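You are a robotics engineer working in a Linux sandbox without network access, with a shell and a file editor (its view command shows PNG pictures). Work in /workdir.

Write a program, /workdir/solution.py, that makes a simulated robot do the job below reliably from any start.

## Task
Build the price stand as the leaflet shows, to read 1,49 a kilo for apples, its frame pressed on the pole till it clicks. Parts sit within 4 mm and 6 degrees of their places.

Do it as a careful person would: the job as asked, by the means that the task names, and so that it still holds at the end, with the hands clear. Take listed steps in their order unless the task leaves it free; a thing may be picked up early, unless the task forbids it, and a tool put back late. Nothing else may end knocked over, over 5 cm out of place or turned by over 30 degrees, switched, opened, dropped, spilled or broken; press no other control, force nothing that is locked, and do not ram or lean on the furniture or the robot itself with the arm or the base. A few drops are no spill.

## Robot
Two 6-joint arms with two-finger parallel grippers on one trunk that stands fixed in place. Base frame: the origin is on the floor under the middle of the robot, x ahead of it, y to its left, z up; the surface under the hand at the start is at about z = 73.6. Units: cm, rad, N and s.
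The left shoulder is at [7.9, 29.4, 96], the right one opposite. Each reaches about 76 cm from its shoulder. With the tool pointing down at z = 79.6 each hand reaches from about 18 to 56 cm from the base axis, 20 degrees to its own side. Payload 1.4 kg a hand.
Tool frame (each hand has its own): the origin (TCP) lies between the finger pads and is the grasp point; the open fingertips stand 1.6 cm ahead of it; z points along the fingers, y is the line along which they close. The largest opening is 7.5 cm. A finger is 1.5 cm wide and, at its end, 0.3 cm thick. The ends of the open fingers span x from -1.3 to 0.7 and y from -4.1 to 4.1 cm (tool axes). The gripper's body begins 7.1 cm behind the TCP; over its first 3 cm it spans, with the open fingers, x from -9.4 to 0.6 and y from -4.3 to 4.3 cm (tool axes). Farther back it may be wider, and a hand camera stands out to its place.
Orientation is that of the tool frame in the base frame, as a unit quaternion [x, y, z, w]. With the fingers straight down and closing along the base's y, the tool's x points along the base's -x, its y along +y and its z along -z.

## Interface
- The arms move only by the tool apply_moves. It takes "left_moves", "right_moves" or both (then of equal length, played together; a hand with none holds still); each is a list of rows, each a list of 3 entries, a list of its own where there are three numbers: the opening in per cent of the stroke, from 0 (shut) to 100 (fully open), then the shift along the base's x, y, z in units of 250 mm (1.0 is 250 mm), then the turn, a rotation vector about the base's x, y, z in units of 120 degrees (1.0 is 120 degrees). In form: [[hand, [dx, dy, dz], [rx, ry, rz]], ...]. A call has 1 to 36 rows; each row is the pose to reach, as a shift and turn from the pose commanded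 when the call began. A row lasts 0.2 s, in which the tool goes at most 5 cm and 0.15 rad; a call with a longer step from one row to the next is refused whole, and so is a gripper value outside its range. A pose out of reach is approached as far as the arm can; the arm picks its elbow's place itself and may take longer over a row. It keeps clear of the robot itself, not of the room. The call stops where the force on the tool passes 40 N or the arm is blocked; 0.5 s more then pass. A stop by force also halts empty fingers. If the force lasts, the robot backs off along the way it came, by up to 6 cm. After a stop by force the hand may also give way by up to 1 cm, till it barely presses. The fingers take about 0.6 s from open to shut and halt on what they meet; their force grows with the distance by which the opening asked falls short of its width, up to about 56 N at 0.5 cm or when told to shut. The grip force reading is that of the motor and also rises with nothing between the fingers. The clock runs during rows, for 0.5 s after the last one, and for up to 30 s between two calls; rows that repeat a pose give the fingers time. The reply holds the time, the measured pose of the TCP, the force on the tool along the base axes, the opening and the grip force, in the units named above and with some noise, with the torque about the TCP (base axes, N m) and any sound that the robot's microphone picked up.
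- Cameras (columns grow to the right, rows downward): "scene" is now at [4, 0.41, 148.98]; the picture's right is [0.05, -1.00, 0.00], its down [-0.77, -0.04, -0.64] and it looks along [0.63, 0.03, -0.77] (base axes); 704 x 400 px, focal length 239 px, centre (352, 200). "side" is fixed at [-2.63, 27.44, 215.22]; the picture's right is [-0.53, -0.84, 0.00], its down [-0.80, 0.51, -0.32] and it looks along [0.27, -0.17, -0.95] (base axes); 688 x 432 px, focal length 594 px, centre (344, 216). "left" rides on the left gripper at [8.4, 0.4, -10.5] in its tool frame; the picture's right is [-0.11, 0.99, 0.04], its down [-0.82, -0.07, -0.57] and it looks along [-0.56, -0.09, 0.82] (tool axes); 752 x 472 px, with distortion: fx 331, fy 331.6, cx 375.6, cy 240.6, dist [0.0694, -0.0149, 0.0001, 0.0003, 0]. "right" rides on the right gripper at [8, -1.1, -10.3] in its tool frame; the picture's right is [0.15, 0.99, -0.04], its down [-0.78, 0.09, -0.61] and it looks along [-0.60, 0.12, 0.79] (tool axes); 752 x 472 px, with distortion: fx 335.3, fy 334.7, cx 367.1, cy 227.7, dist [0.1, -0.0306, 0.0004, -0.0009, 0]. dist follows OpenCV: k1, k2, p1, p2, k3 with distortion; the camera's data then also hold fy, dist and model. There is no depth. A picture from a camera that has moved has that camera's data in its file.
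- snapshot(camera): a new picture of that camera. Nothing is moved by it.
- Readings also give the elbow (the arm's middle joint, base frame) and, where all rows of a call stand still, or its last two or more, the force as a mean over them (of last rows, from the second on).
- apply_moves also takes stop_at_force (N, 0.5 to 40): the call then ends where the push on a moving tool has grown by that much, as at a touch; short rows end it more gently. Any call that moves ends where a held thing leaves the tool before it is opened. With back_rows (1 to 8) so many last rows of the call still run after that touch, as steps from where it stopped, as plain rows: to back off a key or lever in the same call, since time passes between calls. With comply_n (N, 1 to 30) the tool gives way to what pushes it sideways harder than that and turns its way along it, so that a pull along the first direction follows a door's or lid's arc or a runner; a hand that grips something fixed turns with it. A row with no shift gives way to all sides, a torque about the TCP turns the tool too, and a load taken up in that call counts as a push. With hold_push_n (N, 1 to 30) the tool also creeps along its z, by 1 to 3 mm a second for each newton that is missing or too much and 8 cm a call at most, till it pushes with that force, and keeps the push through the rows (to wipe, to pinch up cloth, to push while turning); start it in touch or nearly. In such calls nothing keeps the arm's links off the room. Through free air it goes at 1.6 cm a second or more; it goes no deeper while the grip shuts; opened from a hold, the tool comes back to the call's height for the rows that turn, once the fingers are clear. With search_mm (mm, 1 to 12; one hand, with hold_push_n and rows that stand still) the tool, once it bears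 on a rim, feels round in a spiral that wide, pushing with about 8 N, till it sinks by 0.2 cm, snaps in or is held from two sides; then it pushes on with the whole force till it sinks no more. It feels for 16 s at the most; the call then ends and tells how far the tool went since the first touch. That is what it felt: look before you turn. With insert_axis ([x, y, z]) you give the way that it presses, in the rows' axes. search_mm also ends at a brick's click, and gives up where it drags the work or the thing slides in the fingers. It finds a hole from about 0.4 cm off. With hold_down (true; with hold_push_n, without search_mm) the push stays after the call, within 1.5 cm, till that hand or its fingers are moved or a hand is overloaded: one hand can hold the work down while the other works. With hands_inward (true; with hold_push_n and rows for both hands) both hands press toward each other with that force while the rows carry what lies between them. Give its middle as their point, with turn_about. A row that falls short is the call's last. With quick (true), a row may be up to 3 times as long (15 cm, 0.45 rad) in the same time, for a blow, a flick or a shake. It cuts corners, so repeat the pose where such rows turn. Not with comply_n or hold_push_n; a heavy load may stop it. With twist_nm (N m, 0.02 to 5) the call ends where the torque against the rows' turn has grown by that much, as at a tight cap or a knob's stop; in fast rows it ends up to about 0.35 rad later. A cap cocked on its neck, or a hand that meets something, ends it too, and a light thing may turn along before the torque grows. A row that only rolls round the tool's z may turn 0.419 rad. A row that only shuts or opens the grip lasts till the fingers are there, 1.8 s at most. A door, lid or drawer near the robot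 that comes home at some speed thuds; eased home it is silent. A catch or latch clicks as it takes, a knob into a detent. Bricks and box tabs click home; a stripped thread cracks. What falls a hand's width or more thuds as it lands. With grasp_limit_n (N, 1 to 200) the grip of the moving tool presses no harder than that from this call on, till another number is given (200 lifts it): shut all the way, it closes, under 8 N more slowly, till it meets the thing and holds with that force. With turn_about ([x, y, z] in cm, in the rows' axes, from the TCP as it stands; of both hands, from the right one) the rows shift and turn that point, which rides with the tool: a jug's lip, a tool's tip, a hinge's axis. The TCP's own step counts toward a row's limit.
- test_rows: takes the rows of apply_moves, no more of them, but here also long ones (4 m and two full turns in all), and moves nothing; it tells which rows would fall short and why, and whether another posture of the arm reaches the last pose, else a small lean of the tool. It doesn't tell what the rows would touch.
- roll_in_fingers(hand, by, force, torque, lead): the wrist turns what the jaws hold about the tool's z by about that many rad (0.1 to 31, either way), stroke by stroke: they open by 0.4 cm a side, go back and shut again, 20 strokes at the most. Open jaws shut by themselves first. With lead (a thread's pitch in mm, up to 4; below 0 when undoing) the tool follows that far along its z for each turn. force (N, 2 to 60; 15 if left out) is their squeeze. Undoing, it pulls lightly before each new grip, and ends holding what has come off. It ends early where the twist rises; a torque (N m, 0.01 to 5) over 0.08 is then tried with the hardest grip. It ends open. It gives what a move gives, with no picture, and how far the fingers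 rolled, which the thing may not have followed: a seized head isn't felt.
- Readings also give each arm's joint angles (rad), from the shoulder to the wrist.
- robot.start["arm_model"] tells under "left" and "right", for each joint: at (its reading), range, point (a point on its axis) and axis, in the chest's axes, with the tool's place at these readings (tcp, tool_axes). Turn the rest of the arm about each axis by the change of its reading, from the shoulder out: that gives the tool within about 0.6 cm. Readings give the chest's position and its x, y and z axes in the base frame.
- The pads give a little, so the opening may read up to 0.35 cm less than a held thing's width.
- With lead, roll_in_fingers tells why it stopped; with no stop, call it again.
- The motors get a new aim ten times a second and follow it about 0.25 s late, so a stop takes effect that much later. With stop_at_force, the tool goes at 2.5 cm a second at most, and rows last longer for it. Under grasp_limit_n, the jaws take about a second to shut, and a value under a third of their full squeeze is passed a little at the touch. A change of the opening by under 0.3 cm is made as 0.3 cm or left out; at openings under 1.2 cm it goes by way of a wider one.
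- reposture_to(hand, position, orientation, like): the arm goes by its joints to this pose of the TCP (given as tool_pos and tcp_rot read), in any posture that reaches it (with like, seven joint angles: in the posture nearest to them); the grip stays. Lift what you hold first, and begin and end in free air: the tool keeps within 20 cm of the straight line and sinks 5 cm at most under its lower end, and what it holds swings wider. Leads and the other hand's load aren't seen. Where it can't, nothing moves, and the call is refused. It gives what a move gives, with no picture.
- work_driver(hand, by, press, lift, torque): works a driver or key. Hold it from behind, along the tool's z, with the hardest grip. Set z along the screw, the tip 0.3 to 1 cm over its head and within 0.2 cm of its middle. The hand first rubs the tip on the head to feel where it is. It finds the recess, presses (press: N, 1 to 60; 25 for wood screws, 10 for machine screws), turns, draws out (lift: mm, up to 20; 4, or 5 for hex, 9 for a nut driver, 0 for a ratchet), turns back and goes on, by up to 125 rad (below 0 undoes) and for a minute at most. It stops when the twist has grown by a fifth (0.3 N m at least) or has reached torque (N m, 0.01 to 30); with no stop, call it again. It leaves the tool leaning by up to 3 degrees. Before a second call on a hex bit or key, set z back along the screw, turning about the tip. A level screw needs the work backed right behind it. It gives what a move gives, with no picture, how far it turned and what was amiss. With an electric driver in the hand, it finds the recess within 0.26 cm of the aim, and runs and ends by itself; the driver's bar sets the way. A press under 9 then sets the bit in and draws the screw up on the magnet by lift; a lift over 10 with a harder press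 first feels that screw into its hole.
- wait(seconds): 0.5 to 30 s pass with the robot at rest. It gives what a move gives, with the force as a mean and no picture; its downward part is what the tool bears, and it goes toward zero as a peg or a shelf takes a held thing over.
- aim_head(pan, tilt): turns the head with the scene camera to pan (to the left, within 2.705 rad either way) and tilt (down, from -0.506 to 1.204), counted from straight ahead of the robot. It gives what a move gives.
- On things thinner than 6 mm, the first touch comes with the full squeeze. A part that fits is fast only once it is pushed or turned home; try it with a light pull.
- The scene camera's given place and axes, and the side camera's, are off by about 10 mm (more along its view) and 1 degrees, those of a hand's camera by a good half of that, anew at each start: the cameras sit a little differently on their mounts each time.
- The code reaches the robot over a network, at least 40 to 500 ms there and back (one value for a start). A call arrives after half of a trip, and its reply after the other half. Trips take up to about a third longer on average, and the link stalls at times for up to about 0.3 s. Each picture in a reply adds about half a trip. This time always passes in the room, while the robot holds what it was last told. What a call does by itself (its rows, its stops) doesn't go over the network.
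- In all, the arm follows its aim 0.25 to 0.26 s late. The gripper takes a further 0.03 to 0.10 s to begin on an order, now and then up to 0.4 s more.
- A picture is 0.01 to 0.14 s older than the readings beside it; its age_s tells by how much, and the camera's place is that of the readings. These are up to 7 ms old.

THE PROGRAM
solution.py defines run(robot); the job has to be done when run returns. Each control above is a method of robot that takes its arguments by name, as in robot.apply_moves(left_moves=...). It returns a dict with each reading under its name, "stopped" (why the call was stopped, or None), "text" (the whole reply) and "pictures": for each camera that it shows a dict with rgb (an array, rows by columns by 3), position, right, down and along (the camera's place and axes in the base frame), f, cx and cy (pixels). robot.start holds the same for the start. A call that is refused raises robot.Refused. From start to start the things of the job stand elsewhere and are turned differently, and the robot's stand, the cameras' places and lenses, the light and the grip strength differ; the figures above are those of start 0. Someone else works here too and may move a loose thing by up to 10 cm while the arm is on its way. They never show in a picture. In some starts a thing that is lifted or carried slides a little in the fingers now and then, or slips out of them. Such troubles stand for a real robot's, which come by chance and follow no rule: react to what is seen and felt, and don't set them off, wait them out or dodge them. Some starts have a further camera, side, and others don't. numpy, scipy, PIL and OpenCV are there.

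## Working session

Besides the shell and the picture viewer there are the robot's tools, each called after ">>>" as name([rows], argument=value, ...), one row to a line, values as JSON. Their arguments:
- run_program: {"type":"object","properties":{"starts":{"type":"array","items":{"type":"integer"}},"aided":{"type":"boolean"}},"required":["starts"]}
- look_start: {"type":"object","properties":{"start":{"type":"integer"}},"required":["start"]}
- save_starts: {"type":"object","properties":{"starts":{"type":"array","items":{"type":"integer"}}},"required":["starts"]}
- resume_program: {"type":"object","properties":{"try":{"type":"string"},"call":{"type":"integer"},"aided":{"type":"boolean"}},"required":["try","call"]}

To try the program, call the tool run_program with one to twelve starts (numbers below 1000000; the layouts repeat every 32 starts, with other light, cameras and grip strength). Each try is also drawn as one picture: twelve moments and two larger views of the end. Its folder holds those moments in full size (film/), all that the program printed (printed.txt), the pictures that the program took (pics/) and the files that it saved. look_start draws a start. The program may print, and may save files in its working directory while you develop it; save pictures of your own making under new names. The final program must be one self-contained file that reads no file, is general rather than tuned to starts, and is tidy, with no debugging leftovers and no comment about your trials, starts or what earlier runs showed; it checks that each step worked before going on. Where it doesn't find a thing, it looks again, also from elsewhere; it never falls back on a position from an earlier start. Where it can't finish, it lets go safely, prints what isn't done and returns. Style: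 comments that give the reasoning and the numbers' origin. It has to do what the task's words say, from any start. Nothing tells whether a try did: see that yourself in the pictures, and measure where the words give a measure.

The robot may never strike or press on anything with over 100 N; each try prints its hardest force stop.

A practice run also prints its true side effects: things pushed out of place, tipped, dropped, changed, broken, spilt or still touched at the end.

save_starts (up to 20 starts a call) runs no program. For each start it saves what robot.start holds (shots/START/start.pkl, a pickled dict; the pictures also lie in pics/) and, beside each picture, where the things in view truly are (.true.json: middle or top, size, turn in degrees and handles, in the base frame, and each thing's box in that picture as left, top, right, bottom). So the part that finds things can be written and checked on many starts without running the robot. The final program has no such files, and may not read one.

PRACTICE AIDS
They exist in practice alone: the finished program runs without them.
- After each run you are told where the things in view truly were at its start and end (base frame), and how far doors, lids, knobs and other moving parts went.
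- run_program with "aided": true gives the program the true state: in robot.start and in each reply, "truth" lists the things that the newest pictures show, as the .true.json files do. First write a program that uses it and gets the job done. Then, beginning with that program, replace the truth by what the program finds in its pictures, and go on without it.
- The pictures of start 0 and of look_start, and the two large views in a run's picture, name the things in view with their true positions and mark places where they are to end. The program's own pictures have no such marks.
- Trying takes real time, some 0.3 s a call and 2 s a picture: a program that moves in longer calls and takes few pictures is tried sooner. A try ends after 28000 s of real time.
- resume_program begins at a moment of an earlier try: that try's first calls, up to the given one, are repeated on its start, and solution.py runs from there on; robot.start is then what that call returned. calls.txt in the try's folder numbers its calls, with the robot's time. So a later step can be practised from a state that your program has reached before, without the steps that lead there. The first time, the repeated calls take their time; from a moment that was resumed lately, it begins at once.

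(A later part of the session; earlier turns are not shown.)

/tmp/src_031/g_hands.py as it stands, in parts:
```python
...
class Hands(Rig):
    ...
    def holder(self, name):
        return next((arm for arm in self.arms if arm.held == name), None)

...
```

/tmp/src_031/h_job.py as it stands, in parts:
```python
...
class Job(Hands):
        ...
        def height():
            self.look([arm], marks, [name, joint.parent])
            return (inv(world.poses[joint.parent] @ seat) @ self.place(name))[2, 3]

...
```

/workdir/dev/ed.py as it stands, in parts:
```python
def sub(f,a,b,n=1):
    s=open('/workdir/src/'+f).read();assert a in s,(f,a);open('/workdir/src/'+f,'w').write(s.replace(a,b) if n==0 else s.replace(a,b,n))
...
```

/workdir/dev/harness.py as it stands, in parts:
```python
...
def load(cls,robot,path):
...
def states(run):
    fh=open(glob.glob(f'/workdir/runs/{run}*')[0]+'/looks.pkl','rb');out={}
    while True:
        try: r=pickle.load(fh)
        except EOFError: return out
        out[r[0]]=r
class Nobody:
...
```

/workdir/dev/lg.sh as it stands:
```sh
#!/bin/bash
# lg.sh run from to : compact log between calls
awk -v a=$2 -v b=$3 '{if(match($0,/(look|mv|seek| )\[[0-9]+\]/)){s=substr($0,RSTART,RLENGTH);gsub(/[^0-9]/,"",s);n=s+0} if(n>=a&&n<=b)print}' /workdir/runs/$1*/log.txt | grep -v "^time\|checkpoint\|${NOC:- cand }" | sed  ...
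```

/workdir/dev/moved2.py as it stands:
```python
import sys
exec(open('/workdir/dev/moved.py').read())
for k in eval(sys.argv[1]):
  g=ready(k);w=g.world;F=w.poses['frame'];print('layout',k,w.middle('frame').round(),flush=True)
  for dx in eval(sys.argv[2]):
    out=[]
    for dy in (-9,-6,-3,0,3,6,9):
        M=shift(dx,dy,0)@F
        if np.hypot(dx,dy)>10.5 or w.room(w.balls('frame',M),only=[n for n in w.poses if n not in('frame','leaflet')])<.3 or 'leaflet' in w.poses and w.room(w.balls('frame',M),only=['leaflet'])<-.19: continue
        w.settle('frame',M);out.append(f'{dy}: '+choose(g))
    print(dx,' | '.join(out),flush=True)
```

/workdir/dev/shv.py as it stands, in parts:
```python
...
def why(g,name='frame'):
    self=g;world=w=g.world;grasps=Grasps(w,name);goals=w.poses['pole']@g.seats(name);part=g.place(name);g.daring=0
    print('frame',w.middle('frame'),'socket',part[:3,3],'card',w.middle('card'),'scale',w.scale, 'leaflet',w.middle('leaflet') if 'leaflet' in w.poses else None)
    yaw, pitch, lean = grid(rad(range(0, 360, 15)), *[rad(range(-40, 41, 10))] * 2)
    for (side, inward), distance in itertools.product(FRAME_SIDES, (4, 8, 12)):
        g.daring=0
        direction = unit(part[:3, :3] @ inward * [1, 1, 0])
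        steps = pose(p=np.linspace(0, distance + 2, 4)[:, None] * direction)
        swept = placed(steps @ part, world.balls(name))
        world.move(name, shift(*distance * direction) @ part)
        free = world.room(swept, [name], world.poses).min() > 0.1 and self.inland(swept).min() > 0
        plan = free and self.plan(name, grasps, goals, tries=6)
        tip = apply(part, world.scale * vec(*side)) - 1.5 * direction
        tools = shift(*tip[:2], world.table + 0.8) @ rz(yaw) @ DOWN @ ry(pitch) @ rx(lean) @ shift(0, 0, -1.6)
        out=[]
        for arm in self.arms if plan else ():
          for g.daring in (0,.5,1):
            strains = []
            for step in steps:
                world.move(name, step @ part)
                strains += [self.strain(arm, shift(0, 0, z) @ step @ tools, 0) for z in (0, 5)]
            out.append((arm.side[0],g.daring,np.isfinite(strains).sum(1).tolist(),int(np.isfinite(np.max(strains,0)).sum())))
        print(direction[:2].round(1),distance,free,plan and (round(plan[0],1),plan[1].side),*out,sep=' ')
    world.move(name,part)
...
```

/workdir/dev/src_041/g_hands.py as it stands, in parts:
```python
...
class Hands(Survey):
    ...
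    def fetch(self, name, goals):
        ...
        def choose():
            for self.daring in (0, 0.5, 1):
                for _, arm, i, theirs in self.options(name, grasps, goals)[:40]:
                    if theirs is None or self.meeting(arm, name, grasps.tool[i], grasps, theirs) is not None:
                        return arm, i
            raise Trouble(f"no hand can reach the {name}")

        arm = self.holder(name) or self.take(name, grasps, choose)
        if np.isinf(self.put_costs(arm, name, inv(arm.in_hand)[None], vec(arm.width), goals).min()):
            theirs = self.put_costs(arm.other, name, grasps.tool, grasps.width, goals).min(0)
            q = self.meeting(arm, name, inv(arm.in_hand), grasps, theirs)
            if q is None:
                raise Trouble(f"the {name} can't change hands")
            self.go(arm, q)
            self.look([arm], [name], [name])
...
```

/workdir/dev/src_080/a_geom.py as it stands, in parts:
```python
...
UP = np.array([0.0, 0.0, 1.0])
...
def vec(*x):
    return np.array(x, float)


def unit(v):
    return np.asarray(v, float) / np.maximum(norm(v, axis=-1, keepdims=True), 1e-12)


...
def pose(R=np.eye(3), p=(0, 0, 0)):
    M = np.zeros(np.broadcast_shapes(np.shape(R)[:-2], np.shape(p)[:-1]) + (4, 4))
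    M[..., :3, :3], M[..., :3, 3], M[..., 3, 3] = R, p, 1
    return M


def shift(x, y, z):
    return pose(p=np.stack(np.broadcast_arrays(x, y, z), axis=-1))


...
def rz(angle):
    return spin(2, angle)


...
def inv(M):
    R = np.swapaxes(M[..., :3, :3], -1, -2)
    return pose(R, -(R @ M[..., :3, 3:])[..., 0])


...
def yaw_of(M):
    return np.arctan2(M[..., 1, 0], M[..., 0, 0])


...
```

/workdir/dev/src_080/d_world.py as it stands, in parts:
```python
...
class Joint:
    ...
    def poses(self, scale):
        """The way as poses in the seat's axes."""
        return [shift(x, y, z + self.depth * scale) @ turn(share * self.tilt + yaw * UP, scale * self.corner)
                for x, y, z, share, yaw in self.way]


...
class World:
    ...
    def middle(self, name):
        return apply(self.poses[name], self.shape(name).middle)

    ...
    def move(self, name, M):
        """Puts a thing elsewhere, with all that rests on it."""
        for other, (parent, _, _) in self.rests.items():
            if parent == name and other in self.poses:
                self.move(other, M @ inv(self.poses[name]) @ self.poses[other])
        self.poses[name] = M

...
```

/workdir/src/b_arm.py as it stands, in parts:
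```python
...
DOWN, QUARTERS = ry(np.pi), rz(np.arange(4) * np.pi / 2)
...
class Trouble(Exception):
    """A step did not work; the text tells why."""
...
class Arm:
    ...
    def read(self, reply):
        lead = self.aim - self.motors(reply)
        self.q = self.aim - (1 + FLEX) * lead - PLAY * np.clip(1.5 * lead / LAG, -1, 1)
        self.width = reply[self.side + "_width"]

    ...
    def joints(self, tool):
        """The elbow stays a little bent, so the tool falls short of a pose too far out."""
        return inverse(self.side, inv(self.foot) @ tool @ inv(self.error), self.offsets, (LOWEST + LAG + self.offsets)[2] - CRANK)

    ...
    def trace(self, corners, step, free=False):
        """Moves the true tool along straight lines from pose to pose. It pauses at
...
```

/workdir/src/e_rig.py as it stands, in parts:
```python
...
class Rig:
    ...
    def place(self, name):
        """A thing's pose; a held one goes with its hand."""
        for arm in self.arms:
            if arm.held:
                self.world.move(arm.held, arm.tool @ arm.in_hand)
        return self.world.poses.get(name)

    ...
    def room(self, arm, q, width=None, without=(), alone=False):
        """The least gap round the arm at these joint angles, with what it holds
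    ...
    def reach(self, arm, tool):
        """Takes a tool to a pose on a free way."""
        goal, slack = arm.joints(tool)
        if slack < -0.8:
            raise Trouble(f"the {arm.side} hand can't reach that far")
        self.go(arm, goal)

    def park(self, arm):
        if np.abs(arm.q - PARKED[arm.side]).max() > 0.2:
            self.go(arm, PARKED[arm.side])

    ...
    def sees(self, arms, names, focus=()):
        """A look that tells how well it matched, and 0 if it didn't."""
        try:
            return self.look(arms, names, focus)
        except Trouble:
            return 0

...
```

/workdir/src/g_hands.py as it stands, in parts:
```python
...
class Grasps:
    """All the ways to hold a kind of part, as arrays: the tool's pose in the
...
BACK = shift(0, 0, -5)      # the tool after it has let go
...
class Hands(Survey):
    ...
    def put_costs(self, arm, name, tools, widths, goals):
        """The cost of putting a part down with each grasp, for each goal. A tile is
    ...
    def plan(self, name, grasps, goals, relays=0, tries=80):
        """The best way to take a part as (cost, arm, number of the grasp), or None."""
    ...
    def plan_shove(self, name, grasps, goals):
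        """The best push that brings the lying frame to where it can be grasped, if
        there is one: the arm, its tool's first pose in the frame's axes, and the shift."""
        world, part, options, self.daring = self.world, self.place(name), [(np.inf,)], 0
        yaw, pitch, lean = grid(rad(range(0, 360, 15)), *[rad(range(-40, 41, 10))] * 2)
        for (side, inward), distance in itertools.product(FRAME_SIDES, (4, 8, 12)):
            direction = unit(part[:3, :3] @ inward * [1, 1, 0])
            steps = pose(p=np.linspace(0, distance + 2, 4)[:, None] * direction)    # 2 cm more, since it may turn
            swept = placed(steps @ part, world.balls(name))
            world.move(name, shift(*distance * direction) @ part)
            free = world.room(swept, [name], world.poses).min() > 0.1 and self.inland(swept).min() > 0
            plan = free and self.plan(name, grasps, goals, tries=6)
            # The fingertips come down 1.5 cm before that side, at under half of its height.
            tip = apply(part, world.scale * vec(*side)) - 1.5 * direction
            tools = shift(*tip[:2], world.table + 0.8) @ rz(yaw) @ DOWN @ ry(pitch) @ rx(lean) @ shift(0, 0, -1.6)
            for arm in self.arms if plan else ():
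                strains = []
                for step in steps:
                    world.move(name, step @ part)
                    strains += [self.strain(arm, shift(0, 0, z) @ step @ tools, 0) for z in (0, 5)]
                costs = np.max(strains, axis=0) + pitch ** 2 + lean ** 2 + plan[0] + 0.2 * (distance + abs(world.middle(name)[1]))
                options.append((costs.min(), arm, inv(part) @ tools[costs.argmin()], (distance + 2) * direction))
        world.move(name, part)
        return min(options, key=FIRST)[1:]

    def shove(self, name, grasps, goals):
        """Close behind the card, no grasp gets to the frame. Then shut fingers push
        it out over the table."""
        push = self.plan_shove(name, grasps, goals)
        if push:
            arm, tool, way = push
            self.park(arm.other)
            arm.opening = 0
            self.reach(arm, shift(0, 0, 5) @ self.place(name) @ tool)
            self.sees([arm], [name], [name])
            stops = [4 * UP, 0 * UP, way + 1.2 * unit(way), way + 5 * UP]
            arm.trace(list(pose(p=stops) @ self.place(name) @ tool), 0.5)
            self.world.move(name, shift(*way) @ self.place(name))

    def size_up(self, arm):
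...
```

```bash
cd /workdir; cat src/f_survey.py
```

```text
# ------------------------------------------------------------ finding things

def ramp(x, a, b):
    return np.clip((x - a) / (b - a), 0, 1)


def tints(view, camera, table):
    """Soft masks of the things' colours. They are judged by log ratios against
    the table's own colour, which cancels the light's and the camera's cast."""
    x, y = grid(range(22, 60, 2), range(-44, 45, 2))
    local = apply(inv(camera), np.c_[x, y, np.full(len(x), table)])
    pixels = view.project(local[local[:, 2] > 1])
    colours = np.array(sorted(view.sample(view.rgb, pixels[None, view.usable(pixels)])[0].astype(float), key=sum))
    # Things and fingers cover up to half of these points, and all are darker.
    top = np.median(colours[int(0.6 * len(colours)):], axis=0)
    r, g, b = np.log((cv2.GaussianBlur(view.rgb, (0, 0), 0.8) + 4.0) / (top + 4)).astype(np.float32).transpose(2, 0, 1)
    light, neutral = (r + g + b) / 3, ramp(np.maximum(abs(r - g), g - b), 0.25, 0.12)
    return {"dark": neutral * ramp(light, -0.35, -0.6), "pale": neutral * ramp(light, -0.9, -0.6),
            "grey": neutral * ramp(b - r, 0.04, 0.11) * ramp(light, -0.7, -0.45),
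            "wood": ramp(r - b, 0.1, 0.22) * ramp(r - g, -0.1, 0),
            "yellow": ramp((r - b) * (1 + 0.6 * ramp(g, -0.2, -0.05)), 0.55, 0.85),      # paler where the light falls on it
            "green": ramp(g - r, 0.08, 0.2) * ramp(g - b, -0.1, 0), "red": r - g, "light": light,
            "print": ramp(cv2.GaussianBlur(neutral * abs(light - cv2.GaussianBlur(light, (0, 0), 3)), (0, 0), 5), 0.02, 0.08)}


def find_brink(view, camera, table):
    """The table's near edge as x at y = 0 and a slope: the farthest line along most
    of which the top gives way to something darker, be it the robot's platform."""
    light, y = tints(view, camera, table)["light"], np.arange(-30, 31)
    lines = np.transpose(grid(np.arange(15, 40, 0.25), np.arange(-0.25, 0.25, 0.01)))
    x = lines[:, :1] + lines[:, 1:] * y
    top, beyond = (view.sample(light, view.project(apply(inv(camera), shift(x + dx, y, table)[..., :3, 3]))) for dx in (0.6, -0.3))
    share = np.mean((top > -0.25) & (beyond < top - 0.1), axis=1)
    return lines[np.argmax(share + 0.3 * lines[:, 0] * (share > min(0.65, 0.8 * share.max())))]


# What a thing shows from afar: one or two rectangles as tint, middle and half sides.
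PATCHES = {
    "foot": [("dark", (0, 0, 0.8), (6.5, 6.5, 0))],
    "board": [("wood", (0, 0, 1), (13.5, 6, 0)), ("green", (*CARD_HOLDER, 8), (9, 0, 4))],
    "rack": [("wood", (0, 0, 1), (10.5, 6, 0)), *[("yellow", (*slot, 4.9), (2, 0, 1.9)) for slot in SLOTS]],
    "leaflet": [("print", (0, 0, 14), (21, 0, 14))],
    "frame": [("grey", (0, 0, 4.7), (9.45, 0, 2.7)), ("grey", (0, 0, 1), (1, 0, 1))],
    "pole": [("dark", (0, 0, 7.8), (0.5, 0, 0.8)), ("pale", (0, 0, 4.5), (0.7, 0, 2.5))],
    "tile": [("yellow", (0, 0, 2.9), (2, 0, 2.9))],
    "card": [("green", (0, 0, 6.25), (9, 0, 6.25))],
}
# How it can rest: its turns about x and its own z in degrees, and its origin's height.
STANCES = {"foot": [(0, 0, 0)], "board": [(0, 0, 0)], "rack": [(0, 0, 0)], "leaflet": [(-19, 0, 0)],
           "frame": [(90, 0, 1.3), (-90, 0, 1.3)], "pole": [(0, 0, 0), (90, 0, 0.7)],
           "tile": [(0, 0, 0), (90, 0, 0.2)], "card": [(0, 0, 0), (90, 0, 0.2)]}
# A tile that was dropped may also lean on a slot's wall or stand on its side.
FALLEN = [(65, 0, 0.2), (90, 32, 1.2), (90, 90, 2)]
# Where to look first for the parts that have a holder.
HOLDERS = {"card": ("board", CARD_HOLDER), "pole": ("board", POLE_HOLDER),
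           **{f"tile {k + 1}": ("rack", slot) for k, slot in enumerate(SLOTS)}}
# Into how many equal turns about z its shape falls.
SYMMETRY = {"foot": 4, "pole": 4, "rack": 2, "tile": 2, "card": 2}
# The tiles' red figures as far as they show above the rack, in cells of 2.5 by 3 mm.
FIGURES = dict(zip(("one", "four", "nine", "kilo", "six", "seven"), np.reshape([c == "#" for c in "".join("""
    .......... .......... .......... .......... .......... ..........
    ...##..... ...#####.. ...####... ....##.... ..######.. .########.
    .####..... ...#####.. ..######.. ...###.... ..#######. .########.
    .####..... ...#####.. .###..###. ...###.... .###..###. .....####.
    ..###..... ..######.. .###..###. ....##.... .###...... .....###..
    ..###..... ..##.###.. .###..###. .......... .###...... .....###..
    ..###..... ..##.###.. .###..###. .......... .#######.. ....###...
    ..###..... .###.###.. .########. .......... .########. ....###...
    ..###..... .##..###.. ..#######. ..#....... .###..###. ...####...
    ..###..... .##..###.. ......###. ..##.###.. .###..###. ...###....
    ..###..... .########. ......###. ..##.###.. .###..###. ...###....
    ..###..##. .########. .###..###. ..##.#.#.. ..##..##.. ..####....
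    """.split())], (12, 6, 10)).swapaxes(0, 1).reshape(6, -1)))
ANYWHERE = 62, (48, 0)      # radius and middle of the table's part within reach


class Survey(Rig):
    """Finding things by their colours first and then by their edges."""

    def paint(self, fit, v, name):
        """A function that rates poses of a thing by the colours in a view. Where
        known things or the fingers may hide it, the colour counts half."""
        world, view, camera = self.world, fit.views[v], fit.poses[v]
        masks, kind = tints(view, camera, world.table), kind_of(name)
        covered, taken = 1 - view.free, np.zeros_like(view.free)
        corners = [(taken, apply(arm.tool, piece * [1, s, 1])) for arm in self.arms if arm.side == v
                   for piece in finger_corners(arm.width) + [HAND_CORNERS] for s in (1, -1)]
        for other in set(world.poses) - {name}:
            alike = PATCHES[kind_of(other)][0][0] == PATCHES[kind][0][0] or other == "leaflet"
            corners += [(taken if alike else covered, apply(world.poses[other], np.transpose(grid(*box.reshape(3, 2)))))
                        for box in np.array(BOXES[kind_of(other)])[:, :6] * world.size(other)]
        for image, points in corners:
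            cv2.fillConvexPoly(image, cv2.convexHull(view.project(apply(inv(camera), points)).astype(np.int32)), 1)

        def look_up(mask, poses, points):
            pixels = view.project(apply(inv(camera) @ poses, points * world.size(name)))
            x, y = np.moveaxis(np.clip(pixels + 0.5, 0, [view.width - 1, view.height - 1]).astype(int), -1, 0)
            return mask[y, x].mean(-1)

        def rate(poses, middle_only=False):
            scores = []
            for tint, middle, half in PATCHES[kind]:
                plain = masks[tint] * (1 - taken) * view.free
                if middle_only:
                    return look_up(plain, poses, middle + np.transpose(grid(*[np.unique([-h, 0, h]) * 0.6 for h in half])))
                steps = np.transpose(grid(*[np.linspace(-1, 1, 5 if h > 2 or not scores else 3) if h else [0] for h in half]))
                rim = steps[abs(steps).max(1) == 1] * (half + min(0.3 + 0.1 * max(half), 1.3) * np.ones(3))
                scores.append(look_up(np.maximum(plain, 0.5 * (covered | taken)), poses, middle + 0.85 * steps * half)
                              - 0.6 * look_up(plain, poses, middle + rim))
            return 0.6 * scores[0] + 0.4 * np.mean(scores[1:] or scores, axis=0)

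        return rate

    def guesses(self, fit, v, name, around, radius):
        """The likeliest distinct poses of a thing within a radius, by colour."""
        world, kind, rate = self.world, kind_of(name), self.paint(fit, v, name)
        step = 0.4 if kind in ("pole", "tile") else 1
        x, y = grid(*[np.arange(c - radius, c + radius, step) for c in around[:2]])
        spots = shift(x, y, world.table)[(self.inland(np.c_[x, y][:, None]) > -2) & (np.hypot(x - around[0], y - around[1]) < radius)]
        if len(STANCES[kind]) > 1:
            spots[:, 2, 3] = world.ground(spots[:, :3, 3])
        chosen, corners = [], np.transpose(grid(*world.hull(name)[0].reshape(3, 2))) + UP
        for angle, roll, height in STANCES[kind] + FALLEN * (kind == "tile" and name in JOINTS):
            stance = world.at(0, 0, height) @ rx(rad(angle)) @ rz(rad(roll))
            stance = shift(*-apply(stance, world.size(name) * vec(*PATCHES[kind][0][1]))[:2], 0) @ stance
            share = rate(spots @ rz(-np.pi / 2) @ stance, True)
            likely = spots[np.argsort(-share)[:np.clip(np.sum(share > 0.2), 1, 1500)]]
            yaws = rad(np.arange(0, 360 / (SYMMETRY.get(kind, 1) if angle == 0 else 1), 7.5))
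            yaws = yaws[np.sin(yaws) < -0.5] if kind == "leaflet" else yaws     # it is read from the front
            poses = (likely[:, None] @ rz(yaws) @ stance).reshape(-1, 4, 4)
            score, points = rate(poses), apply(poses, corners)
            if kind == "pole" and angle:    # its shaft may have the table's colour, so edges have to tell how it lies
                best, shape = np.argsort(-score)[:4000], world.shape(name)
                score[best] += fit.views[v].support(inv(fit.poses[v]) @ poses[best], shape.points, shape.tangents).mean(1)
            for _ in range(6 // len(STANCES[kind])):
                i = np.argmax(score)
                chosen.append(poses[i])
                score[norm(points - points[i], axis=2).max(1) < 4 * step] = 0
        if kind == "frame":     # it can only stand on the board's peg
            chosen += list(world.poses["board"] @ world.at(*PEG, 1) @ QUARTERS[::2])
        return chosen, rate

    def seek(self, views, v, name, radius, around=None):
        """Looks for a thing by its colour in one of the views and fits its edges in
        all of them. A thing that is found is put into the world."""
        world, kind, found = self.world, kind_of(name), []
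        fit = self.scene([], views, without=world.family(name), margin=0.1)
        guesses, rate = self.guesses(fit, v, name, world.middle(name) if around is None else around, radius)
        rates = [rate] + [self.paint(fit, "scene", name) for other in views if v != other == "scene"]
        before = world.poses.get(name)
        for M in guesses + [before] * (before is not None):
            if rate(M[None])[0] < 0.3:
                continue
            twins = M @ rz(2 * np.pi * np.arange(4) / SYMMETRY.get(kind, 1))
            M, fit.ties = twins[np.argmin(apart(twins, rz(-np.pi / 2) if before is None else before)[1])], []
            fit.add_body(name, world.shape(name), M)
            for rider in world.family(name)[1:]:
                fit.add_body(rider, world.shape(rider), M @ inv(before) @ world.poses[rider], on=name)
            fit.tie("base", name, (1, 0.5, 1, 0.07, 0.12, 0.07) if lying(M) else (1, 1, 0.1, 0.02, 0.02, 0.15))
            for camera in views:
                fit.tie("base", camera, READING / 50)
            fit.solve((4, 3, 2))
            M = best_of(fit, [{}] + [{name: other} for other in self.alternatives(fit, name, 2)], (3, 2)).poses[name]
            colour, (edges, count) = np.mean([rate(M[None])[0] for rate in rates]), fit.quality()
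            self.note(name, M, colour, edges)
            # The frame on its peg stands before the card, and only its edges tell it from that.
            shows = max(rate(M[None], True)[0] for rate in rates) > 0.15 or kind == "frame" and not lying(M) and edges > 0.55
            if shows and colour > 0.3 and edges > 0.2 and colour + edges > 0.8:
                # Edges tell less if few show or if they are seen from afar, but the frame
                # has many. And most likely a part is still where it was thought to be.
                trust = (2 if kind == "frame" else 0.7 if v == "scene" else 1.5) * count / (count + 10)
                moved = 0 if before is None or name in PLATES else np.minimum(apart(M, before), 1).sum()
                found.append((colour + trust * edges - 0.12 * moved, M))
        if found:
            # One view tells the distance poorly, but nothing lies under the table.
            M = max(found, key=FIRST)[1]
            sight, sunk = (fit.poses[v] - M)[:3, 3], world.table - world.balls(name, M, 0)[:, 2].min()
            world.settle(name, shift(*max(sunk - 0.1, 0) * sight / sight[2]) @ M if lying(M) else M)
        return bool(found)

    def note(self, *a):
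        pass

    def overview(self, pan=0.1):
        """A picture of the whole table from the head."""
        self.robot.aim_head(pan=pan, tilt=0.95)
        picture = self.robot.snapshot(camera="scene")["pictures"]["scene"]
        self.head = camera_pose(picture)
        return {"scene": View(picture)}

    def merge(self, views, names):
        """Fits things and cameras together. Pictures leave the size and the place
        of the whole open; those follow from where the cameras and the table
        should be."""
        for _ in range(4):
            old, fit = self.world, self.scene(names, views).solve((5, 3, 2))
            read = {"scene": self.head, **{arm.side: forward(arm.side, arm.q) @ arm.mount for arm in self.arms}}
            rows = [vec(0, 0, 1, old.table, TABLE) / 0.6, vec(0, 0, 0, 1, 1) / 0.06]
            for v in views:
                rows += list(np.c_[np.eye(3), fit.poses[v][:3, 3], read[v][:3, 3]] / (1.5 if v == "scene" else vec([0.8], [0.8], [0.4])))
            *offset, growth = np.linalg.lstsq(np.array(rows)[:, :4], np.array(rows)[:, 4], rcond=None)[0]
            poses = {n: pose(M[:3, :3], growth * M[:3, 3] + offset) for n, M in fit.poses.items()}
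            self.world = World(old.scale * growth, growth * old.table + offset[2], old.poses, old.rests)
            self.world.update({name: poses[name] for name in names})
            self.head_error = inv(self.head) @ poses["scene"]
            for arm in self.arms:
                if arm.side in views:
                    arm.seen_at(poses[arm.side], True)

    def close_up(self, name, spot, direction):
        """A picture of the spot where a part is sought, by the nearer hand that gets
        there, from about that direction. The plates show where its camera truly is."""
        for arm in sorted(self.arms, key=lambda arm: norm(SHOULDER[arm.side] - spot)):
            self.park(arm.other)
            if self.face(arm, spot + 3 * np.r_[np.eye(3), -np.eye(3)[:2]], lambda u: 3 * u @ unit(direction), (20, 25, 30), [name]):
                self.sees([arm], PLATES)
                return {arm.side: arm.view}, arm.side
        raise Trouble("no hand gets to look there")

    def figure(self, views, v, name):
        """Reads a tile or the card and turns its pose the right way round. Gives
        the figure, "apples" or "back", or None where the view is too poor."""
        world, view, camera = self.world, views[v], self.scene([], views).poses[v]
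        masks = {"any": 1, **tints(view, camera, world.table)}
        squarely = unit(world.middle(name) - camera[:3, 3]) @ world.poses[name][:3, 1]
        M = world.poses[name] @ rz(np.pi * (squarely < 0))
        ways = [M] + [M @ turn([0, np.pi, 0], world.shape(name).middle)] * int(lying(M))     # lying, it has no up

        def on_face(way, x, z):
            return apply(way, np.stack(np.atleast_2d(x, 0 * x - 0.2, z), axis=-1) * world.scale)

        def sample(tint, way, x, z):
            return view.sample(masks[tint] * view.free, view.project(apply(inv(camera), on_face(way, x, z))))

        if abs(squarely) < 0.25:
            return None
        if name == "card":
            # The front is green between the apples and the words, the back white.
            strip = grid(np.arange(-8, 8.5), np.arange(7, 12.1, 0.5))
            shows = np.mean(sample("any", M, *strip) * ~world.hidden(camera[:3, 3], on_face(M, *strip)[0], [name]))
            green = sample("green", M, *strip).mean() / max(shows, 0.4)
            label = "apples" if green > 0.3 else "back" if green < 0.1 and shows > 0.4 else None
        else:
            z, x = grid(5.15 - 0.3 * np.arange(12), 0.25 * np.arange(-4.5, 5))
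            dx, dz = grid(*[np.linspace(-0.3, 0.3, 7)] * 2)
            reds = [sample("red", way, x + dx[:, None], z + dz[:, None]) for way in ways]
            # Print varies by over 0.15, and the right figure correlates by over 0.8.
            # A back only has a small dark mark near its top.
            if np.median(reds[0].std(1)) < 0.08:
                least, spot = 0, grid(np.arange(-1, 1, 0.1), np.arange(3.6, 5.2, 0.1))
                readings = [(np.ptp(sample("light", way, *spot)), "back", k) for k, way in enumerate(ways)]
            else:
                # A nine that has fallen is not to be taken for the six.
                least, readings = 0.72, [(np.corrcoef(cells, red)[0, 1:].max(), label, k) for k, red in enumerate(reds)
                                         for label, cells in FIGURES.items() if (label, name) != ("six", "tile nine") or not lying(M)]
            (second, _, _), (best, label, k) = sorted([(-1, "", 0)] + readings)[-2:]
            plain = np.mean([sample(tint, M, x, z) for tint in ("yellow", "wood")]) > 0.72     # a gleam pales it
            if best < max(least, second + 0.1) or not (plain or best > 0.85 and label != "back"):
                return None
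            M = ways[k]
        world.poses[name] = M @ rz(np.pi * (label == "back"))
        return label

    def read_tiles(self, views, v):
        """Names the tiles after their figures. One that is turned away is looked
        at from behind, unless it is the only one left."""
        world = self.world
        labels = {name: None for name in world.poses if kind_of(name) == "tile"}
        for attempt in range(6):
            for name in labels:
                if labels[name] not in FIGURES:
                    labels[name] = self.figure(views, v, name) or labels[name]
            twice = {label for label in FIGURES if list(labels.values()).count(label) > 1}
            labels = {name: None if label in twice else label for name, label in labels.items()}
            unread = sorted((name for name in labels if labels[name] not in FIGURES), key=lambda n: world.middle(n)[0])
            left = set(FIGURES) - set(labels.values())
            if len(left) == len(unread) == 1 and labels[unread[0]]:
                labels[unread.pop()] = left.pop()
            if not unread or not any("tile " + label in JOINTS for label in left):
                break
            name = unread[attempt % len(unread)]
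            views, v = self.close_up(name, world.middle(name) + 2 * UP, world.poses[name][:3, :3] @ [self.rng.normal(0, 0.2), -1, 0.6])
            self.seek(views, v, name, 3)
        for name, label in labels.items():
            if label in FIGURES:
                world.poses["tile " + label], world.rests["tile " + label] = world.poses.pop(name), world.rests.pop(name)
        for name in set(JOINTS) - set(world.poses) - {"frame"}:
            raise Trouble(f"the {name} can't be told from the others")

    def find(self, name, spot):
        """Looks for a part round a spot with the hands, from a new side each time.
        A tile is only taken for the right one by its figure, unless it lies on it."""
        world, direction = self.world, vec(-0.7, 0, 1)
        for attempt in range(1, 6):
            views, v = self.close_up(name, spot, direction)
            direction = apply(rz(2.0 * attempt), [-0.7, 0, 1])
            if not self.seek(views, v, name, 16, spot):
                continue
            if kind_of(name) not in ("tile", "card") or name not in JOINTS:
                return
            label, M = self.figure(views, v, name), world.poses[name]
            if f"tile {label}" == name or label == "apples" or label == "back" and (name == "card" or lying(M)):
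                return
            if label in FIGURES:
                world.settle("tile " + label, M)
            elif attempt % 2:
                spot, direction = world.middle(name), 0.6 * UP - M[:3, 1] if abs(M[2, 1]) < 0.6 else direction + 2 * UP
        raise Trouble(f"the {name} can't be found")

    def survey(self, attempt):
        """Finds everything: roughly from the head, then closely with both hands."""
        self.world, self.head_error = World(1.0, TABLE), np.eye(4)
        for arm in self.arms:
            arm.forget()
            self.park(arm)
            self.calibrate(arm)
        views = self.overview(0.1 + 0.25 * attempt * (-1) ** attempt)
        self.find_plates(views)
        for name in ("leaflet", "frame"):
            self.seek(views, "scene", name, *ANYWHERE)
        eyes = dict(zip(sorted(("board", "rack"), key=lambda n: -self.world.middle(n)[1]), self.arms))
        for plate, arm in eyes.items():
            M = self.world.poses[plate]
            front = unit(UP - M[:3, 1] * np.sign(M[0, 1]))
            if not self.face(arm, apply(M, np.transpose(grid([-7, 7], [-4, 4], [4.5]))), lambda u: 3 * u @ front,
                             (29, 33), self.world.poses):
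                raise Trouble(f"no hand gets to look at the {plate}")
            self.look([arm], [plate], [plate])
            views[arm.side] = arm.view
        self.find_parts(views, eyes)
        self.brink = find_brink(views["scene"], self.head @ self.head_error, self.world.table)

    def find_plates(self, views):
        """Finds the foot, the board and the rack in the head's picture. The foot's
        plain outline gives the things' size first. The parts are put into their
        holders, as a first guess."""
        for name in PLATES:
            if not self.seek(views, "scene", name, *ANYWHERE):
                raise Trouble(f"the {name} can't be found")
            if name == "foot":
                self.merge(views, [name])
            for part, (plate, spot) in HOLDERS.items():
                if plate == name:
                    self.world.settle(part, self.world.poses[plate] @ self.world.at(*spot, 1))
            self.seek(views, "scene", name, 5)
        self.merge(views, list(self.world.poses))

    def find_parts(self, views, eyes):
        """Finds the parts in the head's picture and in those of the hand that looks
        at their plate, and tells their fronts from their backs."""
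        others, head = [name for name in ("leaflet", "frame") if name in self.world.poses], self.head @ self.head_error
        self.merge(views, PLATES)
        for name in others:
            self.world.move(name, self.head @ self.head_error @ inv(head) @ self.world.poses[name])
            self.seek(views, "scene", name, 6)
        for name, (plate, _) in HOLDERS.items():
            if not any(self.seek(views, eyes[plate].side, name, radius) for radius in (3.5 if plate == "rack" else 7, 16)):
                self.find(name, self.world.middle(name))
        if not self.figure(views, eyes["board"].side, "card"):
            self.find("card", self.world.middle("card"))
        self.read_tiles(views, eyes["rack"].side)
        if "frame" not in others:       # only the card can hide it from the head
            self.find("frame", self.world.middle("card") + [10, 0, 0])
```

```bash
cd /workdir; export OMP_NUM_THREADS=1; dev/lg.sh 085_start908 11 50 170 | grep -v "seek\[[0-9]*\] \(board\|rack\)"; cat > /tmp/a.py <<'E'
exec(open('/workdir/dev/shv.py').read())
for r,a,b in(('085_start844',68,84),('085_start876',78,96),('085_start908',120,146)):
  S=states(r);print(r)
  for n in S:
    if a<=n<=b:
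      g=load(Job,Nobody(),S[n][1]);w=g.world
      print(n,w.middle('frame'),'yaw %.0f'%np.degrees(yaw_of(w.poses['frame'])),w.middle('card'),g.daring)
E
python3 /tmp/a.py
```

```text
 mv[11] l travel 30.1 miss [-0.0 0.0 -0.2] F [0.9, -0.1, -2.0]
 mv[12] r travel 28.6 miss [-0.1 0.0 -0.1] F [-1.8, -1.7, 1.2]
 look[13] r S[0.8] foot:0.9 dr[0.0 -0.1 0.2 -0.2 0.1 -0.0] d_foot[-0.0 -0.0 -0.0 -0.0 -0.0 -0.1]
 mv[14] r trace 2.2 miss [0.0 -0.1 -0.1] F [-2.6, -2.0, 0.0]
 look[15] r S[0.8] foot:0.9 dr[-0. 0.0 -0.0 -0.1 -0.1 0.0] d_foot[0.0 0.0 -0. -0.0 -0.0 -0.2]
 mv[16] r trace 3.4 miss [-0.2 -0.1 -0.1] F [-3.6, -2.1, 0.2]
 look[17] r S[0.8] foot:0.8 dr[-0.0 -0.0 -0.0 0.0 0.0 0.0] d_foot[-0.0 -0.0 0. 0.0 0.0 0.0]
 mv[18] r settle 0.4 miss [0.0 -0.0 -0.1] F [-1.8, -1.1, -0.4] w5.20
 mv[19] r settle 0.2 miss [-0.1 -0.0 -0.1] F [-2.5, -1.8, -0.5] w5.20
 mv[20] r settle 0.2 miss [-0.1 -0.0 -0.1] F [-2.3, -1.9, -0.3] w5.20
 mv[21] r settle 0.3 miss [0.3 0.2 0.3] F [-2.5, -1.4, 0.7] w5.20
 mv[22] r settle 0.5 miss [-0.2 -0.2 -0.3] F [-4.4, -2.2, 0.5] w5.20
 mv[23] r grip 0.0 miss [-0.0 0.2 -0.0] F [-3.3, -2.1, 0.3] w2.65
 mv[25] r trace 4.0 miss [-0.4 -0.3 -0.5] F [-1.3, 0.2, -13.3]
 look[26] r S[0.8] foot:0.8 dr[-0. 0. -0. -0. -0. -0.] d_foot[-0.0 0.1 0.0 0.1 -0.0 -0.0]
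 mv[27] r trace 0.8 miss [-0.4 -0.4 -0.4] F [-0.1, 0.7, -14.1]
Trouble with the foot: the foot can't change hands
===== foot
 mv[29] r trace 5.0 miss [-0.4 -0.2 -0.5] F [-0.1, -0.3, -13.4]
 mv[30] r travel 55.5 miss [-0.4 0.5 -0.4] F [2.4, -2.6, -9.6]
Trouble with the foot: the foot can't change hands
===== foot
Trouble with the foot: the foot can't change hands
===== foot
 mv[37] r travel 25.6 miss [-0.0 0.5 -0.2] F [-0.1, 1.4, -9.5]
 mv[38] r trace 3.8 miss [-0.2 0.2 0.4] F [0.1, 3.5, -3.9]
 mv[39] r grip 0.0 miss [-0.0 -0.0 -0.0] F [-0.4, 1.1, -3.2] w2.65
 mv[41] r grip 0.0 miss [0. 0.0 0.] F [0.8, -0.6, -1.2] w5.66
 mv[43] r trace 5.0 miss [-0.0 0.1 -0.1] F [-0.6, 0.3, -0.9]
 mv[44] r travel 24.8 miss [-0.2 -0.1 0.0] F [1.6, 0.4, -1.8]
 seek[46] foot scene True 1.0s table
 mv[47] r travel 25.4 miss [-0.0 0.1 -0.1] F [0.1, 0.1, 1.0]
 look[48] r S[0.8] foot:0.9 dr[0.2 0.2 0.1 -0.4 -0.1 -0.1] d_foot[0.0 0.1 -0.0 -0.0 0.3 -0.0]
 mv[49] r trace 2.3 miss [-0.1 0.1 -0.0] F [0.4, 0.3, 1.3]
 look[50] r S[0.8] foot:0.8 dr[0.0 0.0 -0.0 0.1 -0.1 -0.] d_foot[0.0 0.0 -0. -0.0 0.0 -0.0]
085_start844
70 [65.58 23.29 74.9 ] yaw 91 [56.15 31.73 80.98] 0
77 [65.3   9.49 74.86] yaw 88 [56.24 32.02 81.  ] 0.5
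79 [65.41  9.33 74.9 ] yaw 88 [56.38 31.96 80.98] 0
81 [65.27  9.25 74.99] yaw 88 [56.38 31.96 80.98] 0
83 [65.18  9.21 74.96] yaw 88 [56.38 31.96 80.98] 0
085_start876
81 [65.95 23.23 74.91] yaw 92 [56.29 31.39 81.22] 0
90 [65.09  9.7  75.04] yaw 81 [56.39 31.58 81.23] 0.5
92 [64.7   9.55 75.19] yaw 81 [56.3  31.4  81.22] 0
94 [64.73  9.55 75.2 ] yaw 81 [56.3  31.4  81.22] 0
96 [64.65  9.51 75.13] yaw 81 [56.3  31.4  81.22] 0
085_start908
122 [65.19 22.85 74.8 ] yaw 91 [55.98 31.24 80.89] 1
128 [66.87 32.04 75.04] yaw 93 [55.87 31.65 80.95] 0.5
130 [67.14 32.18 74.87] yaw 93 [56.08 31.46 80.89] 0
137 [67.23 19.06 75.07] yaw 91 [55.92 31.63 80.9 ] 1.0
139 [67.47 18.63 74.9 ] yaw 88 [55.93 31.44 80.89] 0
141 [67.5  18.67 74.86] yaw 88 [55.93 31.44 80.89] 0
143 [67.37 18.64 74.82] yaw 89 [55.93 31.44 80.89] 0
```

```bash
cd /workdir; sed -n 1,215p src/h_job.py
```

```text
# ------------------------------------------------------------------- the job

SEATED = (0.03, 0.03, 0.03, 0.02, 0.02, 0.025)
ENTERED = (0.04, 0.04, 0.6, 0.02, 0.02, 0.025)
ROUND = np.array([(1, 0, 0), (0, 1, 0), (-1, 0, 0), (0, -1, 0), (1, 0, 0), (0, 0, 0)])


class Job(Hands):
    """The leaflet's steps."""

    def seats(self, name):
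        """A part's seats on its parent. The pole and the foot are square, so only
        the frame decides which way the stand faces."""
        seats = self.world.at(*JOINTS[name].seat) @ QUARTERS
        if name == "frame":
            return seats[[np.argmin(apart(self.world.poses["pole"] @ seats, self.station)[1])]]
        return seats if name == "pole" else seats[:1]

    def effort(self, station):
        """The cost of the whole job with the stand at a station, by a dry run."""
        world, total, self.station = self.world, 0, station
        saved = dict(world.poses), dict(world.rests)
        world.poses["foot"] = station
        for name, joint in list(JOINTS.items())[1:]:
            goals = world.poses[joint.parent] @ self.seats(name)
            total += (self.plan(name, Grasps(world, kind_of(name)), goals, tries=6) or [30])[0]
            world.poses[name], world.rests[name] = goals[0], (joint.parent, SEATED, None)
        world.poses, world.rests = saved
        return total

    def rough_effort(self, stations):
        """The same for many stations at once, by the arms' reach alone."""
        world, total, seats = self.world, 0, {"table": stations[:, None, None]}

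        def least(arm, costs):
            """Over some of the cheaper grasps, and the four ways round of a square part."""
            i = self.rng.permutation(np.flatnonzero(costs <= costs.min() + 5))[:48 // len(turns)]
            slack = np.min([arm.joints(seats[name] @ turns @ M @ grasps.tool[i])[1] for M in ways], axis=0)
            return np.min(costs[i] + np.where(slack > 0, 2 / (0.5 + abs(slack)), np.inf), axis=(1, 2))

        for name, joint in JOINTS.items():
            seats[name], grasps = seats[joint.parent] @ world.at(*joint.seat), Grasps(world, kind_of(name))
            turns = rz(np.arange(4 if name in ("foot", "pole") else 1)[:, None] * np.pi / 2)
            ways, costs = (np.eye(4), HOVER @ joint.poses(world.scale)[0]), []
            for arm in self.arms:
                picks = self.pick_costs(arm, name, grasps)
                costs += [least(arm, picks), picks.min() + HANDOVER + least(arm.other, 3 * grasps.cost)]
            total += np.min(costs, axis=0).clip(0, 30)
        return total

    def choose_station(self):
        """Where to build: a free spot, well on the table, that the parts get to
        with little strain and few changes of hands. Near the middle, the idle hand
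        can look on best."""
        world, others = self.world, [n for n in self.world.poses if n != "foot"]
        x, y, yaw = grid(range(28, 51, 2), range(-36, 37, 2), rad(range(-145, 0, 20)))
        stations = shift(x, y, world.table) @ rz(yaw)
        foot, frame = placed(stations, world.balls("foot")), placed(stations, world.balls("frame", shift(0, 0, 5))[::3])
        room = world.room(np.hstack([foot, frame]), only=others)
        jut = np.maximum(0.5 - self.inland(foot), 0)
        free, cost = (room > 1.5) & (jut < 2.5), np.full(len(x), np.inf)
        extra = 0.12 * np.hypot(x - 33, y) + abs(yaw + rad(45)) + 5 / np.maximum(room, 1) + 3 * jut
        if free.any():
            cost[free] = extra[free] + self.rough_effort(stations[free])
        tried = [(self.effort(M) + 1, 1, M) for M in world.poses["foot"] @ QUARTERS
                 if -2.2 < yaw_of(M) < 0 and not self.holder("foot")]
        while len(tried) < 10 and np.isfinite(cost.min()):
            i = np.argmin(cost)
            tried.append((self.effort(stations[i]) + extra[i], extra[i], stations[i]))
            # What the rough count has missed at this station, it will have at similar ones.
            distance = np.hypot(x - x[i], y - y[i]) / 15 + 2 * abs(yaw - yaw[i])
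            cost += np.where(distance < 0.3, np.inf, np.clip(tried[-1][0] + 2 - cost[i], 0, 8) * np.exp(-distance ** 2))
        if not tried:
            raise Trouble("there is no room for the stand")
        # The heavy foot comes down a centimetre or two beside its aim. A good station bears that.
        tried = [(np.mean([self.effort(shift(*1.3 * side) @ M) for side in ROUND[:4]]) + extra, M)
                 for _, extra, M in sorted(tried, key=FIRST)[:3]]
        self.station = min(tried, key=FIRST)[1]

    def place_foot(self):
        world = self.world
        self.choose_station()
        goals = self.station @ QUARTERS
        distance, angle = apart(goals, self.place("foot"))
        if not self.holder("foot") and np.any((distance < 1) & (angle < 0.1)):
            return
        arm = self.fetch("foot", goals)
        goal = goals[np.argmin(self.put_costs(arm, "foot", inv(arm.in_hand)[None], vec(arm.width), goals))]
        self.reach(arm, shift(0, 0, LIFT["foot"]) @ goal @ inv(arm.in_hand))
        self.look([arm], ["foot"], ["foot"])
        arm.trace([shift(0, 0, z) @ world.level(self.place("foot")) @ inv(arm.in_hand) for z in (1.5, -0.8)], 0.5)
        world.move("foot", world.level(self.place("foot")))
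        world.rests["foot"] = ("table", ON_TABLE, None)
        self.release(arm, 3)
        self.look([arm], ["foot"], ["foot"])

    def onlookers(self, arm, name, seat):
        """The hands that watch a part go in. The working hand's own camera sees a
        flat part edge-on and can mistake one wall for the next, so the other one
        looks on obliquely, best from the front."""
        def merit(direction):
            x, y, z = direction @ seat[:3, :3]
            return -abs(abs(y) - 0.6) - abs(z - 0.5) - 0.15 * y

        half, _, height = self.world.shape(name).hi.max(0)
        points = apply(seat @ self.world.at(0, 0, JOINTS[name].depth), np.transpose(grid([-half, 0, half], [0], [-4, 1, height])))
        watching = self.face(arm.other, points, merit, (23, 28, 33, 38), self.world.company("foot") + [name],
                             busy=arm.joints(seat @ inv(arm.in_hand))[0])
        return [arm, arm.other] if watching else [arm]

    def insert(self, name):
        world, joint = self.world, JOINTS[name]
        seats = self.seats(name)
        arm = self.fetch(name, world.poses[joint.parent] @ seats)
        seat = seats[np.argmin(self.put_costs(arm, name, inv(arm.in_hand)[None], vec(arm.width), world.poses[joint.parent] @ seats))]
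        marks, way, peg = world.company("foot") + [name], joint.poses(world.scale), joint.way is SPIRAL
        home = 0.5 if kind_of(name) == "tile" else -0.4     # a tile drops its last bit: the fingers don't fit into its pocket

        def tool(M):
            return world.poses[joint.parent] @ seat @ M @ inv(arm.in_hand)

        def offset():
            return (inv(world.poses[joint.parent] @ seat) @ self.place(name))[:3, 3]

        def watch():
            before = arm.in_hand
            self.look(eyes, marks, [name, joint.parent])
            if apart(before, arm.in_hand)[1] > 0.2:     # too much for the way as it was planned
                raise Trouble(f"the {name} has turned in the fingers")
            self.note("off", twist(inv(world.poses[joint.parent] @ seat) @ self.place(name)))

        def down():
            return "snap" in arm.heard or offset()[2] < home + 1.4

        def enter(way, limit):
            """One try to get the part into its opening and down. Beside its opening
            it would be 0.7 cm off or more; the cameras may err by `limit`."""
            watch()
            arm.line(tool(way[0]), step=0.5)
            watch()
            arm.settle(tool(way[0]), vec(0.12, 0.12, 0.35, 0.025, 0.025, 0.015), arm.in_hand)
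            against = shift(*-0.25 * peg * arm.skid())
            arm.trace([tool(way[1]), *against @ tool(way[2:-1]), tool(way[-1])], 0.2)
            if "snap" in arm.heard:
                return True
            watch()
            x, y, z = offset()
            self.note("try", len(eyes), np.round([x, y, z - joint.depth * world.scale], 2))
            if abs(x) > limit + 0.15 or abs(y) > limit or z > joint.depth * world.scale - 0.45:
                return False
            arm.trace([tool(shift(0, 0, max(z, home))), tool(shift(0, 0, home))], 0.3)
            if not down():      # askew, it wedges; rocking by 3 degrees frees it
                self.note("try", "rock")
                arm.trace([tool(turn(0.05 * side * [peg, 1, 0], joint.depth * UP) @ shift(0, 0, home)) for side in ROUND], 0.3)
            return down()

        self.reach(arm, tool(HOVER @ way[0]))
        self.note("mark", name)
        eyes, bias = self.onlookers(arm, name, world.poses[joint.parent] @ seat), np.zeros(3)
        for limit in (0.33, 0.4, 0.45, 0.5):
            if enter(shift(*bias) @ way, limit):
                break
            bias -= 0.25 * peg * offset() * [1, 1, 0]       # or it would miss the same way again
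            arm.trace([shift(0, 0, way[0][2, 3] + 1 - offset()[2]) @ arm.tool], 0.4)
        else:
            raise Trouble(f"the {name} doesn't go in")
        for force in (12, 17, 22, 27, 32) if name == "frame" else ():
            if "snap" not in arm.heard:
                arm.press(force)
                self.note("try", force)
        if name == "frame" and "snap" not in arm.heard:
            raise Trouble("the frame doesn't click")
        world.move(name, self.place(name))
        world.rests[name] = (joint.parent, ENTERED, seat)
        self.release(arm, 1.2)
        self.verify(eyes, [name])

    def verify(self, eyes, names):
        """Looks whether parts that were let go sit on their seats."""
        world = self.world
        for name in names:
            parent, _, seat = world.rests[name]
            world.move(name, world.poses[parent] @ seat)
            # The click vouches for the frame's height.
            world.rests[name] = (parent, SEATED if name == "frame" else ENTERED, seat)
        self.look(eyes, world.company("foot"), names)
        for name in names:
            parent, _, seat = world.rests[name]
            height = (inv(world.poses[parent] @ seat) @ world.poses[name])[2, 3]
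            self.note("height", height)
            if height > 0.35:
                raise Trouble(f"the {name} sits {height:.1f} cm too high")
            world.rests[name] = (parent, SEATED, seat)

    def inspect(self, names):
        """With the hands clear, looks at the stand from its front. Gives those of
        the parts that are not on their seats or don't read as they should, the
        latter with their reading."""
        world, amiss = self.world, {}
        points = apply(world.poses["foot"] @ rz(yaw_of(self.station) - yaw_of(world.poses["foot"])),
                       np.transpose(grid([-9, 0, 9], [0], [5, 14, 23])))
        front = unit(apply(world.poses["frame"] if world.rests["frame"][0] == "pole" else self.station, [0, -90, 40]) - points.mean(0))
        arm = next((arm for arm in self.arms[::-1] if self.face(arm, points, lambda u: 3 * u @ front, (26, 31, 36), world.company("foot"))), None)
        if arm is None:
            raise Trouble("no hand gets to look at the stand")
        for name in names:
            label = None
            try:
                self.verify([arm], [name])
                label = kind_of(name) in ("tile", "card") and self.figure({arm.side: arm.view}, arm.side, name)
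                if label and label not in name + " apples":
                    raise Trouble(f"the {name} reads as \"{label}\"")
            except Trouble as trouble:
```

```bash
cd /workdir; export OMP_NUM_THREADS=1; python3 - <<'E'
exec(open('/workdir/dev/ed.py').read())
sub('g_hands.py','''        world, part, options, self.daring = self.world, self.place(name), [(np.inf,)], 0
''','''        world, part, options = self.world, self.place(name), [(np.inf,)]
''')
sub('g_hands.py','''before that side, at under half of its height.''','''before that side, to half of its height.''')
sub('g_hands.py','''world.table + 0.8) @ rz(yaw)''','''world.table + 1) @ rz(yaw)''')
sub('g_hands.py','''        push = self.plan_shove(name, grasps, goals)
        if push:
            arm, tool, way = push
            self.park(arm.other)
            arm.opening = 0
            self.reach(arm, shift(0, 0, 5) @ self.place(name) @ tool)
            self.sees([arm], [name], [name])
            stops = [4 * UP, 0 * UP, way + 1.2 * unit(way), way + 5 * UP]
            arm.trace(list(pose(p=stops) @ self.place(name) @ tool), 0.5)
            self.world.move(name, shift(*way) @ self.place(name))
''','''        for self.daring in (0, 0.5, 1):
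            push = self.plan_shove(name, grasps, goals)
            if push:
                arm, tool, way = push
                self.park(arm.other)
                arm.opening = 0
                self.reach(arm, shift(0, 0, 5) @ self.place(name) @ tool)
                self.sees([arm], [name], [name])
                stops = [4 * UP, 0 * UP, way + 1.2 * unit(way), way + 5 * UP]
                arm.trace(list(pose(p=stops) @ self.place(name) @ tool), 0.5)
                self.world.move(name, shift(*way) @ self.place(name))
                raise Trouble(f"the {name} had to be pushed into reach")
''')
E
cat > /tmp/a.py <<'E'
exec(open('/workdir/dev/shv.py').read())
S=states('085_start908')
for n in (12,14,25):
    g=load(Job,Nobody(),S[n][1]);w=g.world;goals=g.station@QUARTERS;G=Grasps(w,'foot')
    print(n,g.station[:3,3],np.degrees(yaw_of(g.station)),w.middle('foot'))
    if not g.holder('foot'):
        o=g.plan('foot',G,goals);print(o[0],o[1].side,o[2],g.put_costs(o[1],'foot',G.tool[o[2]][None],vec(G.width[o[2]]),goals).T)
    else:
        a=g.right
        print(g.put_costs(a,'foot',np.array([inv(a.in_hand),a.grasp]),vec(a.width),goals).T)
        print([a.joints(M@inv(a.in_hand)@B)[1] for M in goals for B in (np.eye(4),BACK)])
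        print([g.room(a,a.joints(M@inv(a.in_hand)@B)[0],4,['foot'],True) for M in goals for B in (np.eye(4),BACK)])
E
python3 /tmp/a.py & (time python3 dev/moved2.py "[12]" "(0,4)") 2>&1 | cut -c1-600; wait
```

```text
12 [34.    0.   73.73] -5.0 [45.5  -2.5  75.34]
2.3265548036404677 right 25 [[1.05  inf  inf 1.05]]
14 [34.    0.   73.73] -5.0 [45.49 -2.42 75.34]
2.3446050042937676 right 25 [[1.05  inf  inf 1.05]]
25 [34.    0.   73.73] -5.0 [45.1  -2.78 78.72]
[[ inf  inf  inf  inf]
 [1.04  inf  inf 1.05]]
[np.float64(14.691206459420641), np.float64(14.926190987573122), np.float64(-4.052173134396799), np.float64(-4.631546817857224), np.float64(-10.494923252182389), np.float64(-10.940308321950631), np.float64(13.925274508225812), np.float64(13.874227979504006)]
[np.float64(0.9021224975585938), np.float64(5.376530647277832), np.float64(0.9021224975585938), np.float64(4.505167007446289), np.float64(0.9021224975585938), np.float64(4.47409725189209), np.float64(0.9021224975585938), np.float64(0.6948421001434326)]
layout 12 [66. 23. 75.]
0 -9: 12l w2.2 L0 v1.0/1.0 | -6: 12l w2.2 L0 v1.0/0.9 | -3: 13l w2.2 L0 v0.7/0.7 | 0: shove l [  0. -10.] z[ 0.3  0.  -0.9] x[ 0. -1. -0.] 3s | 3: shove l [  0. -14.] z[ 0.3  0.2 -0.9] x[ 0.  -1.  -0.2] 2s | 6: shove l [  0. -14.] z[ 0.3  0.2 -0.9] x[ 0.  -1.  -0.2] 2s | 9: shove l [  0. -14.] z[ 0.3  0.3 -0.9] x[ 0.  -0.9 -0.3] 2s
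4 -9: 13l w2.2 L0 v1.0/1.0 | -6: 13l w2.2 L0 v1.0/1.0 | -3: 12l w2.2 L0 v0.8/0.8 | 0: 17l w2.2 L12 v0.7/0.7 | 3: shove l [  0. -10.] z[ 0.5  0.1 -0.9] x[ 0.3 -1.  -0. ] 2s | 6: shove l [  0. -10.] z[ 0.5  0.1 -0.9] x[ 0.3 -1.  -0. ] 3s | 9: shove l [  0. -14.] z[ 0.5  0.1 -0.9] x[ 0.3 -1.  -0. ] 3s

real	0m52.114s
user	0m50.155s
sys	0m0.535s
```

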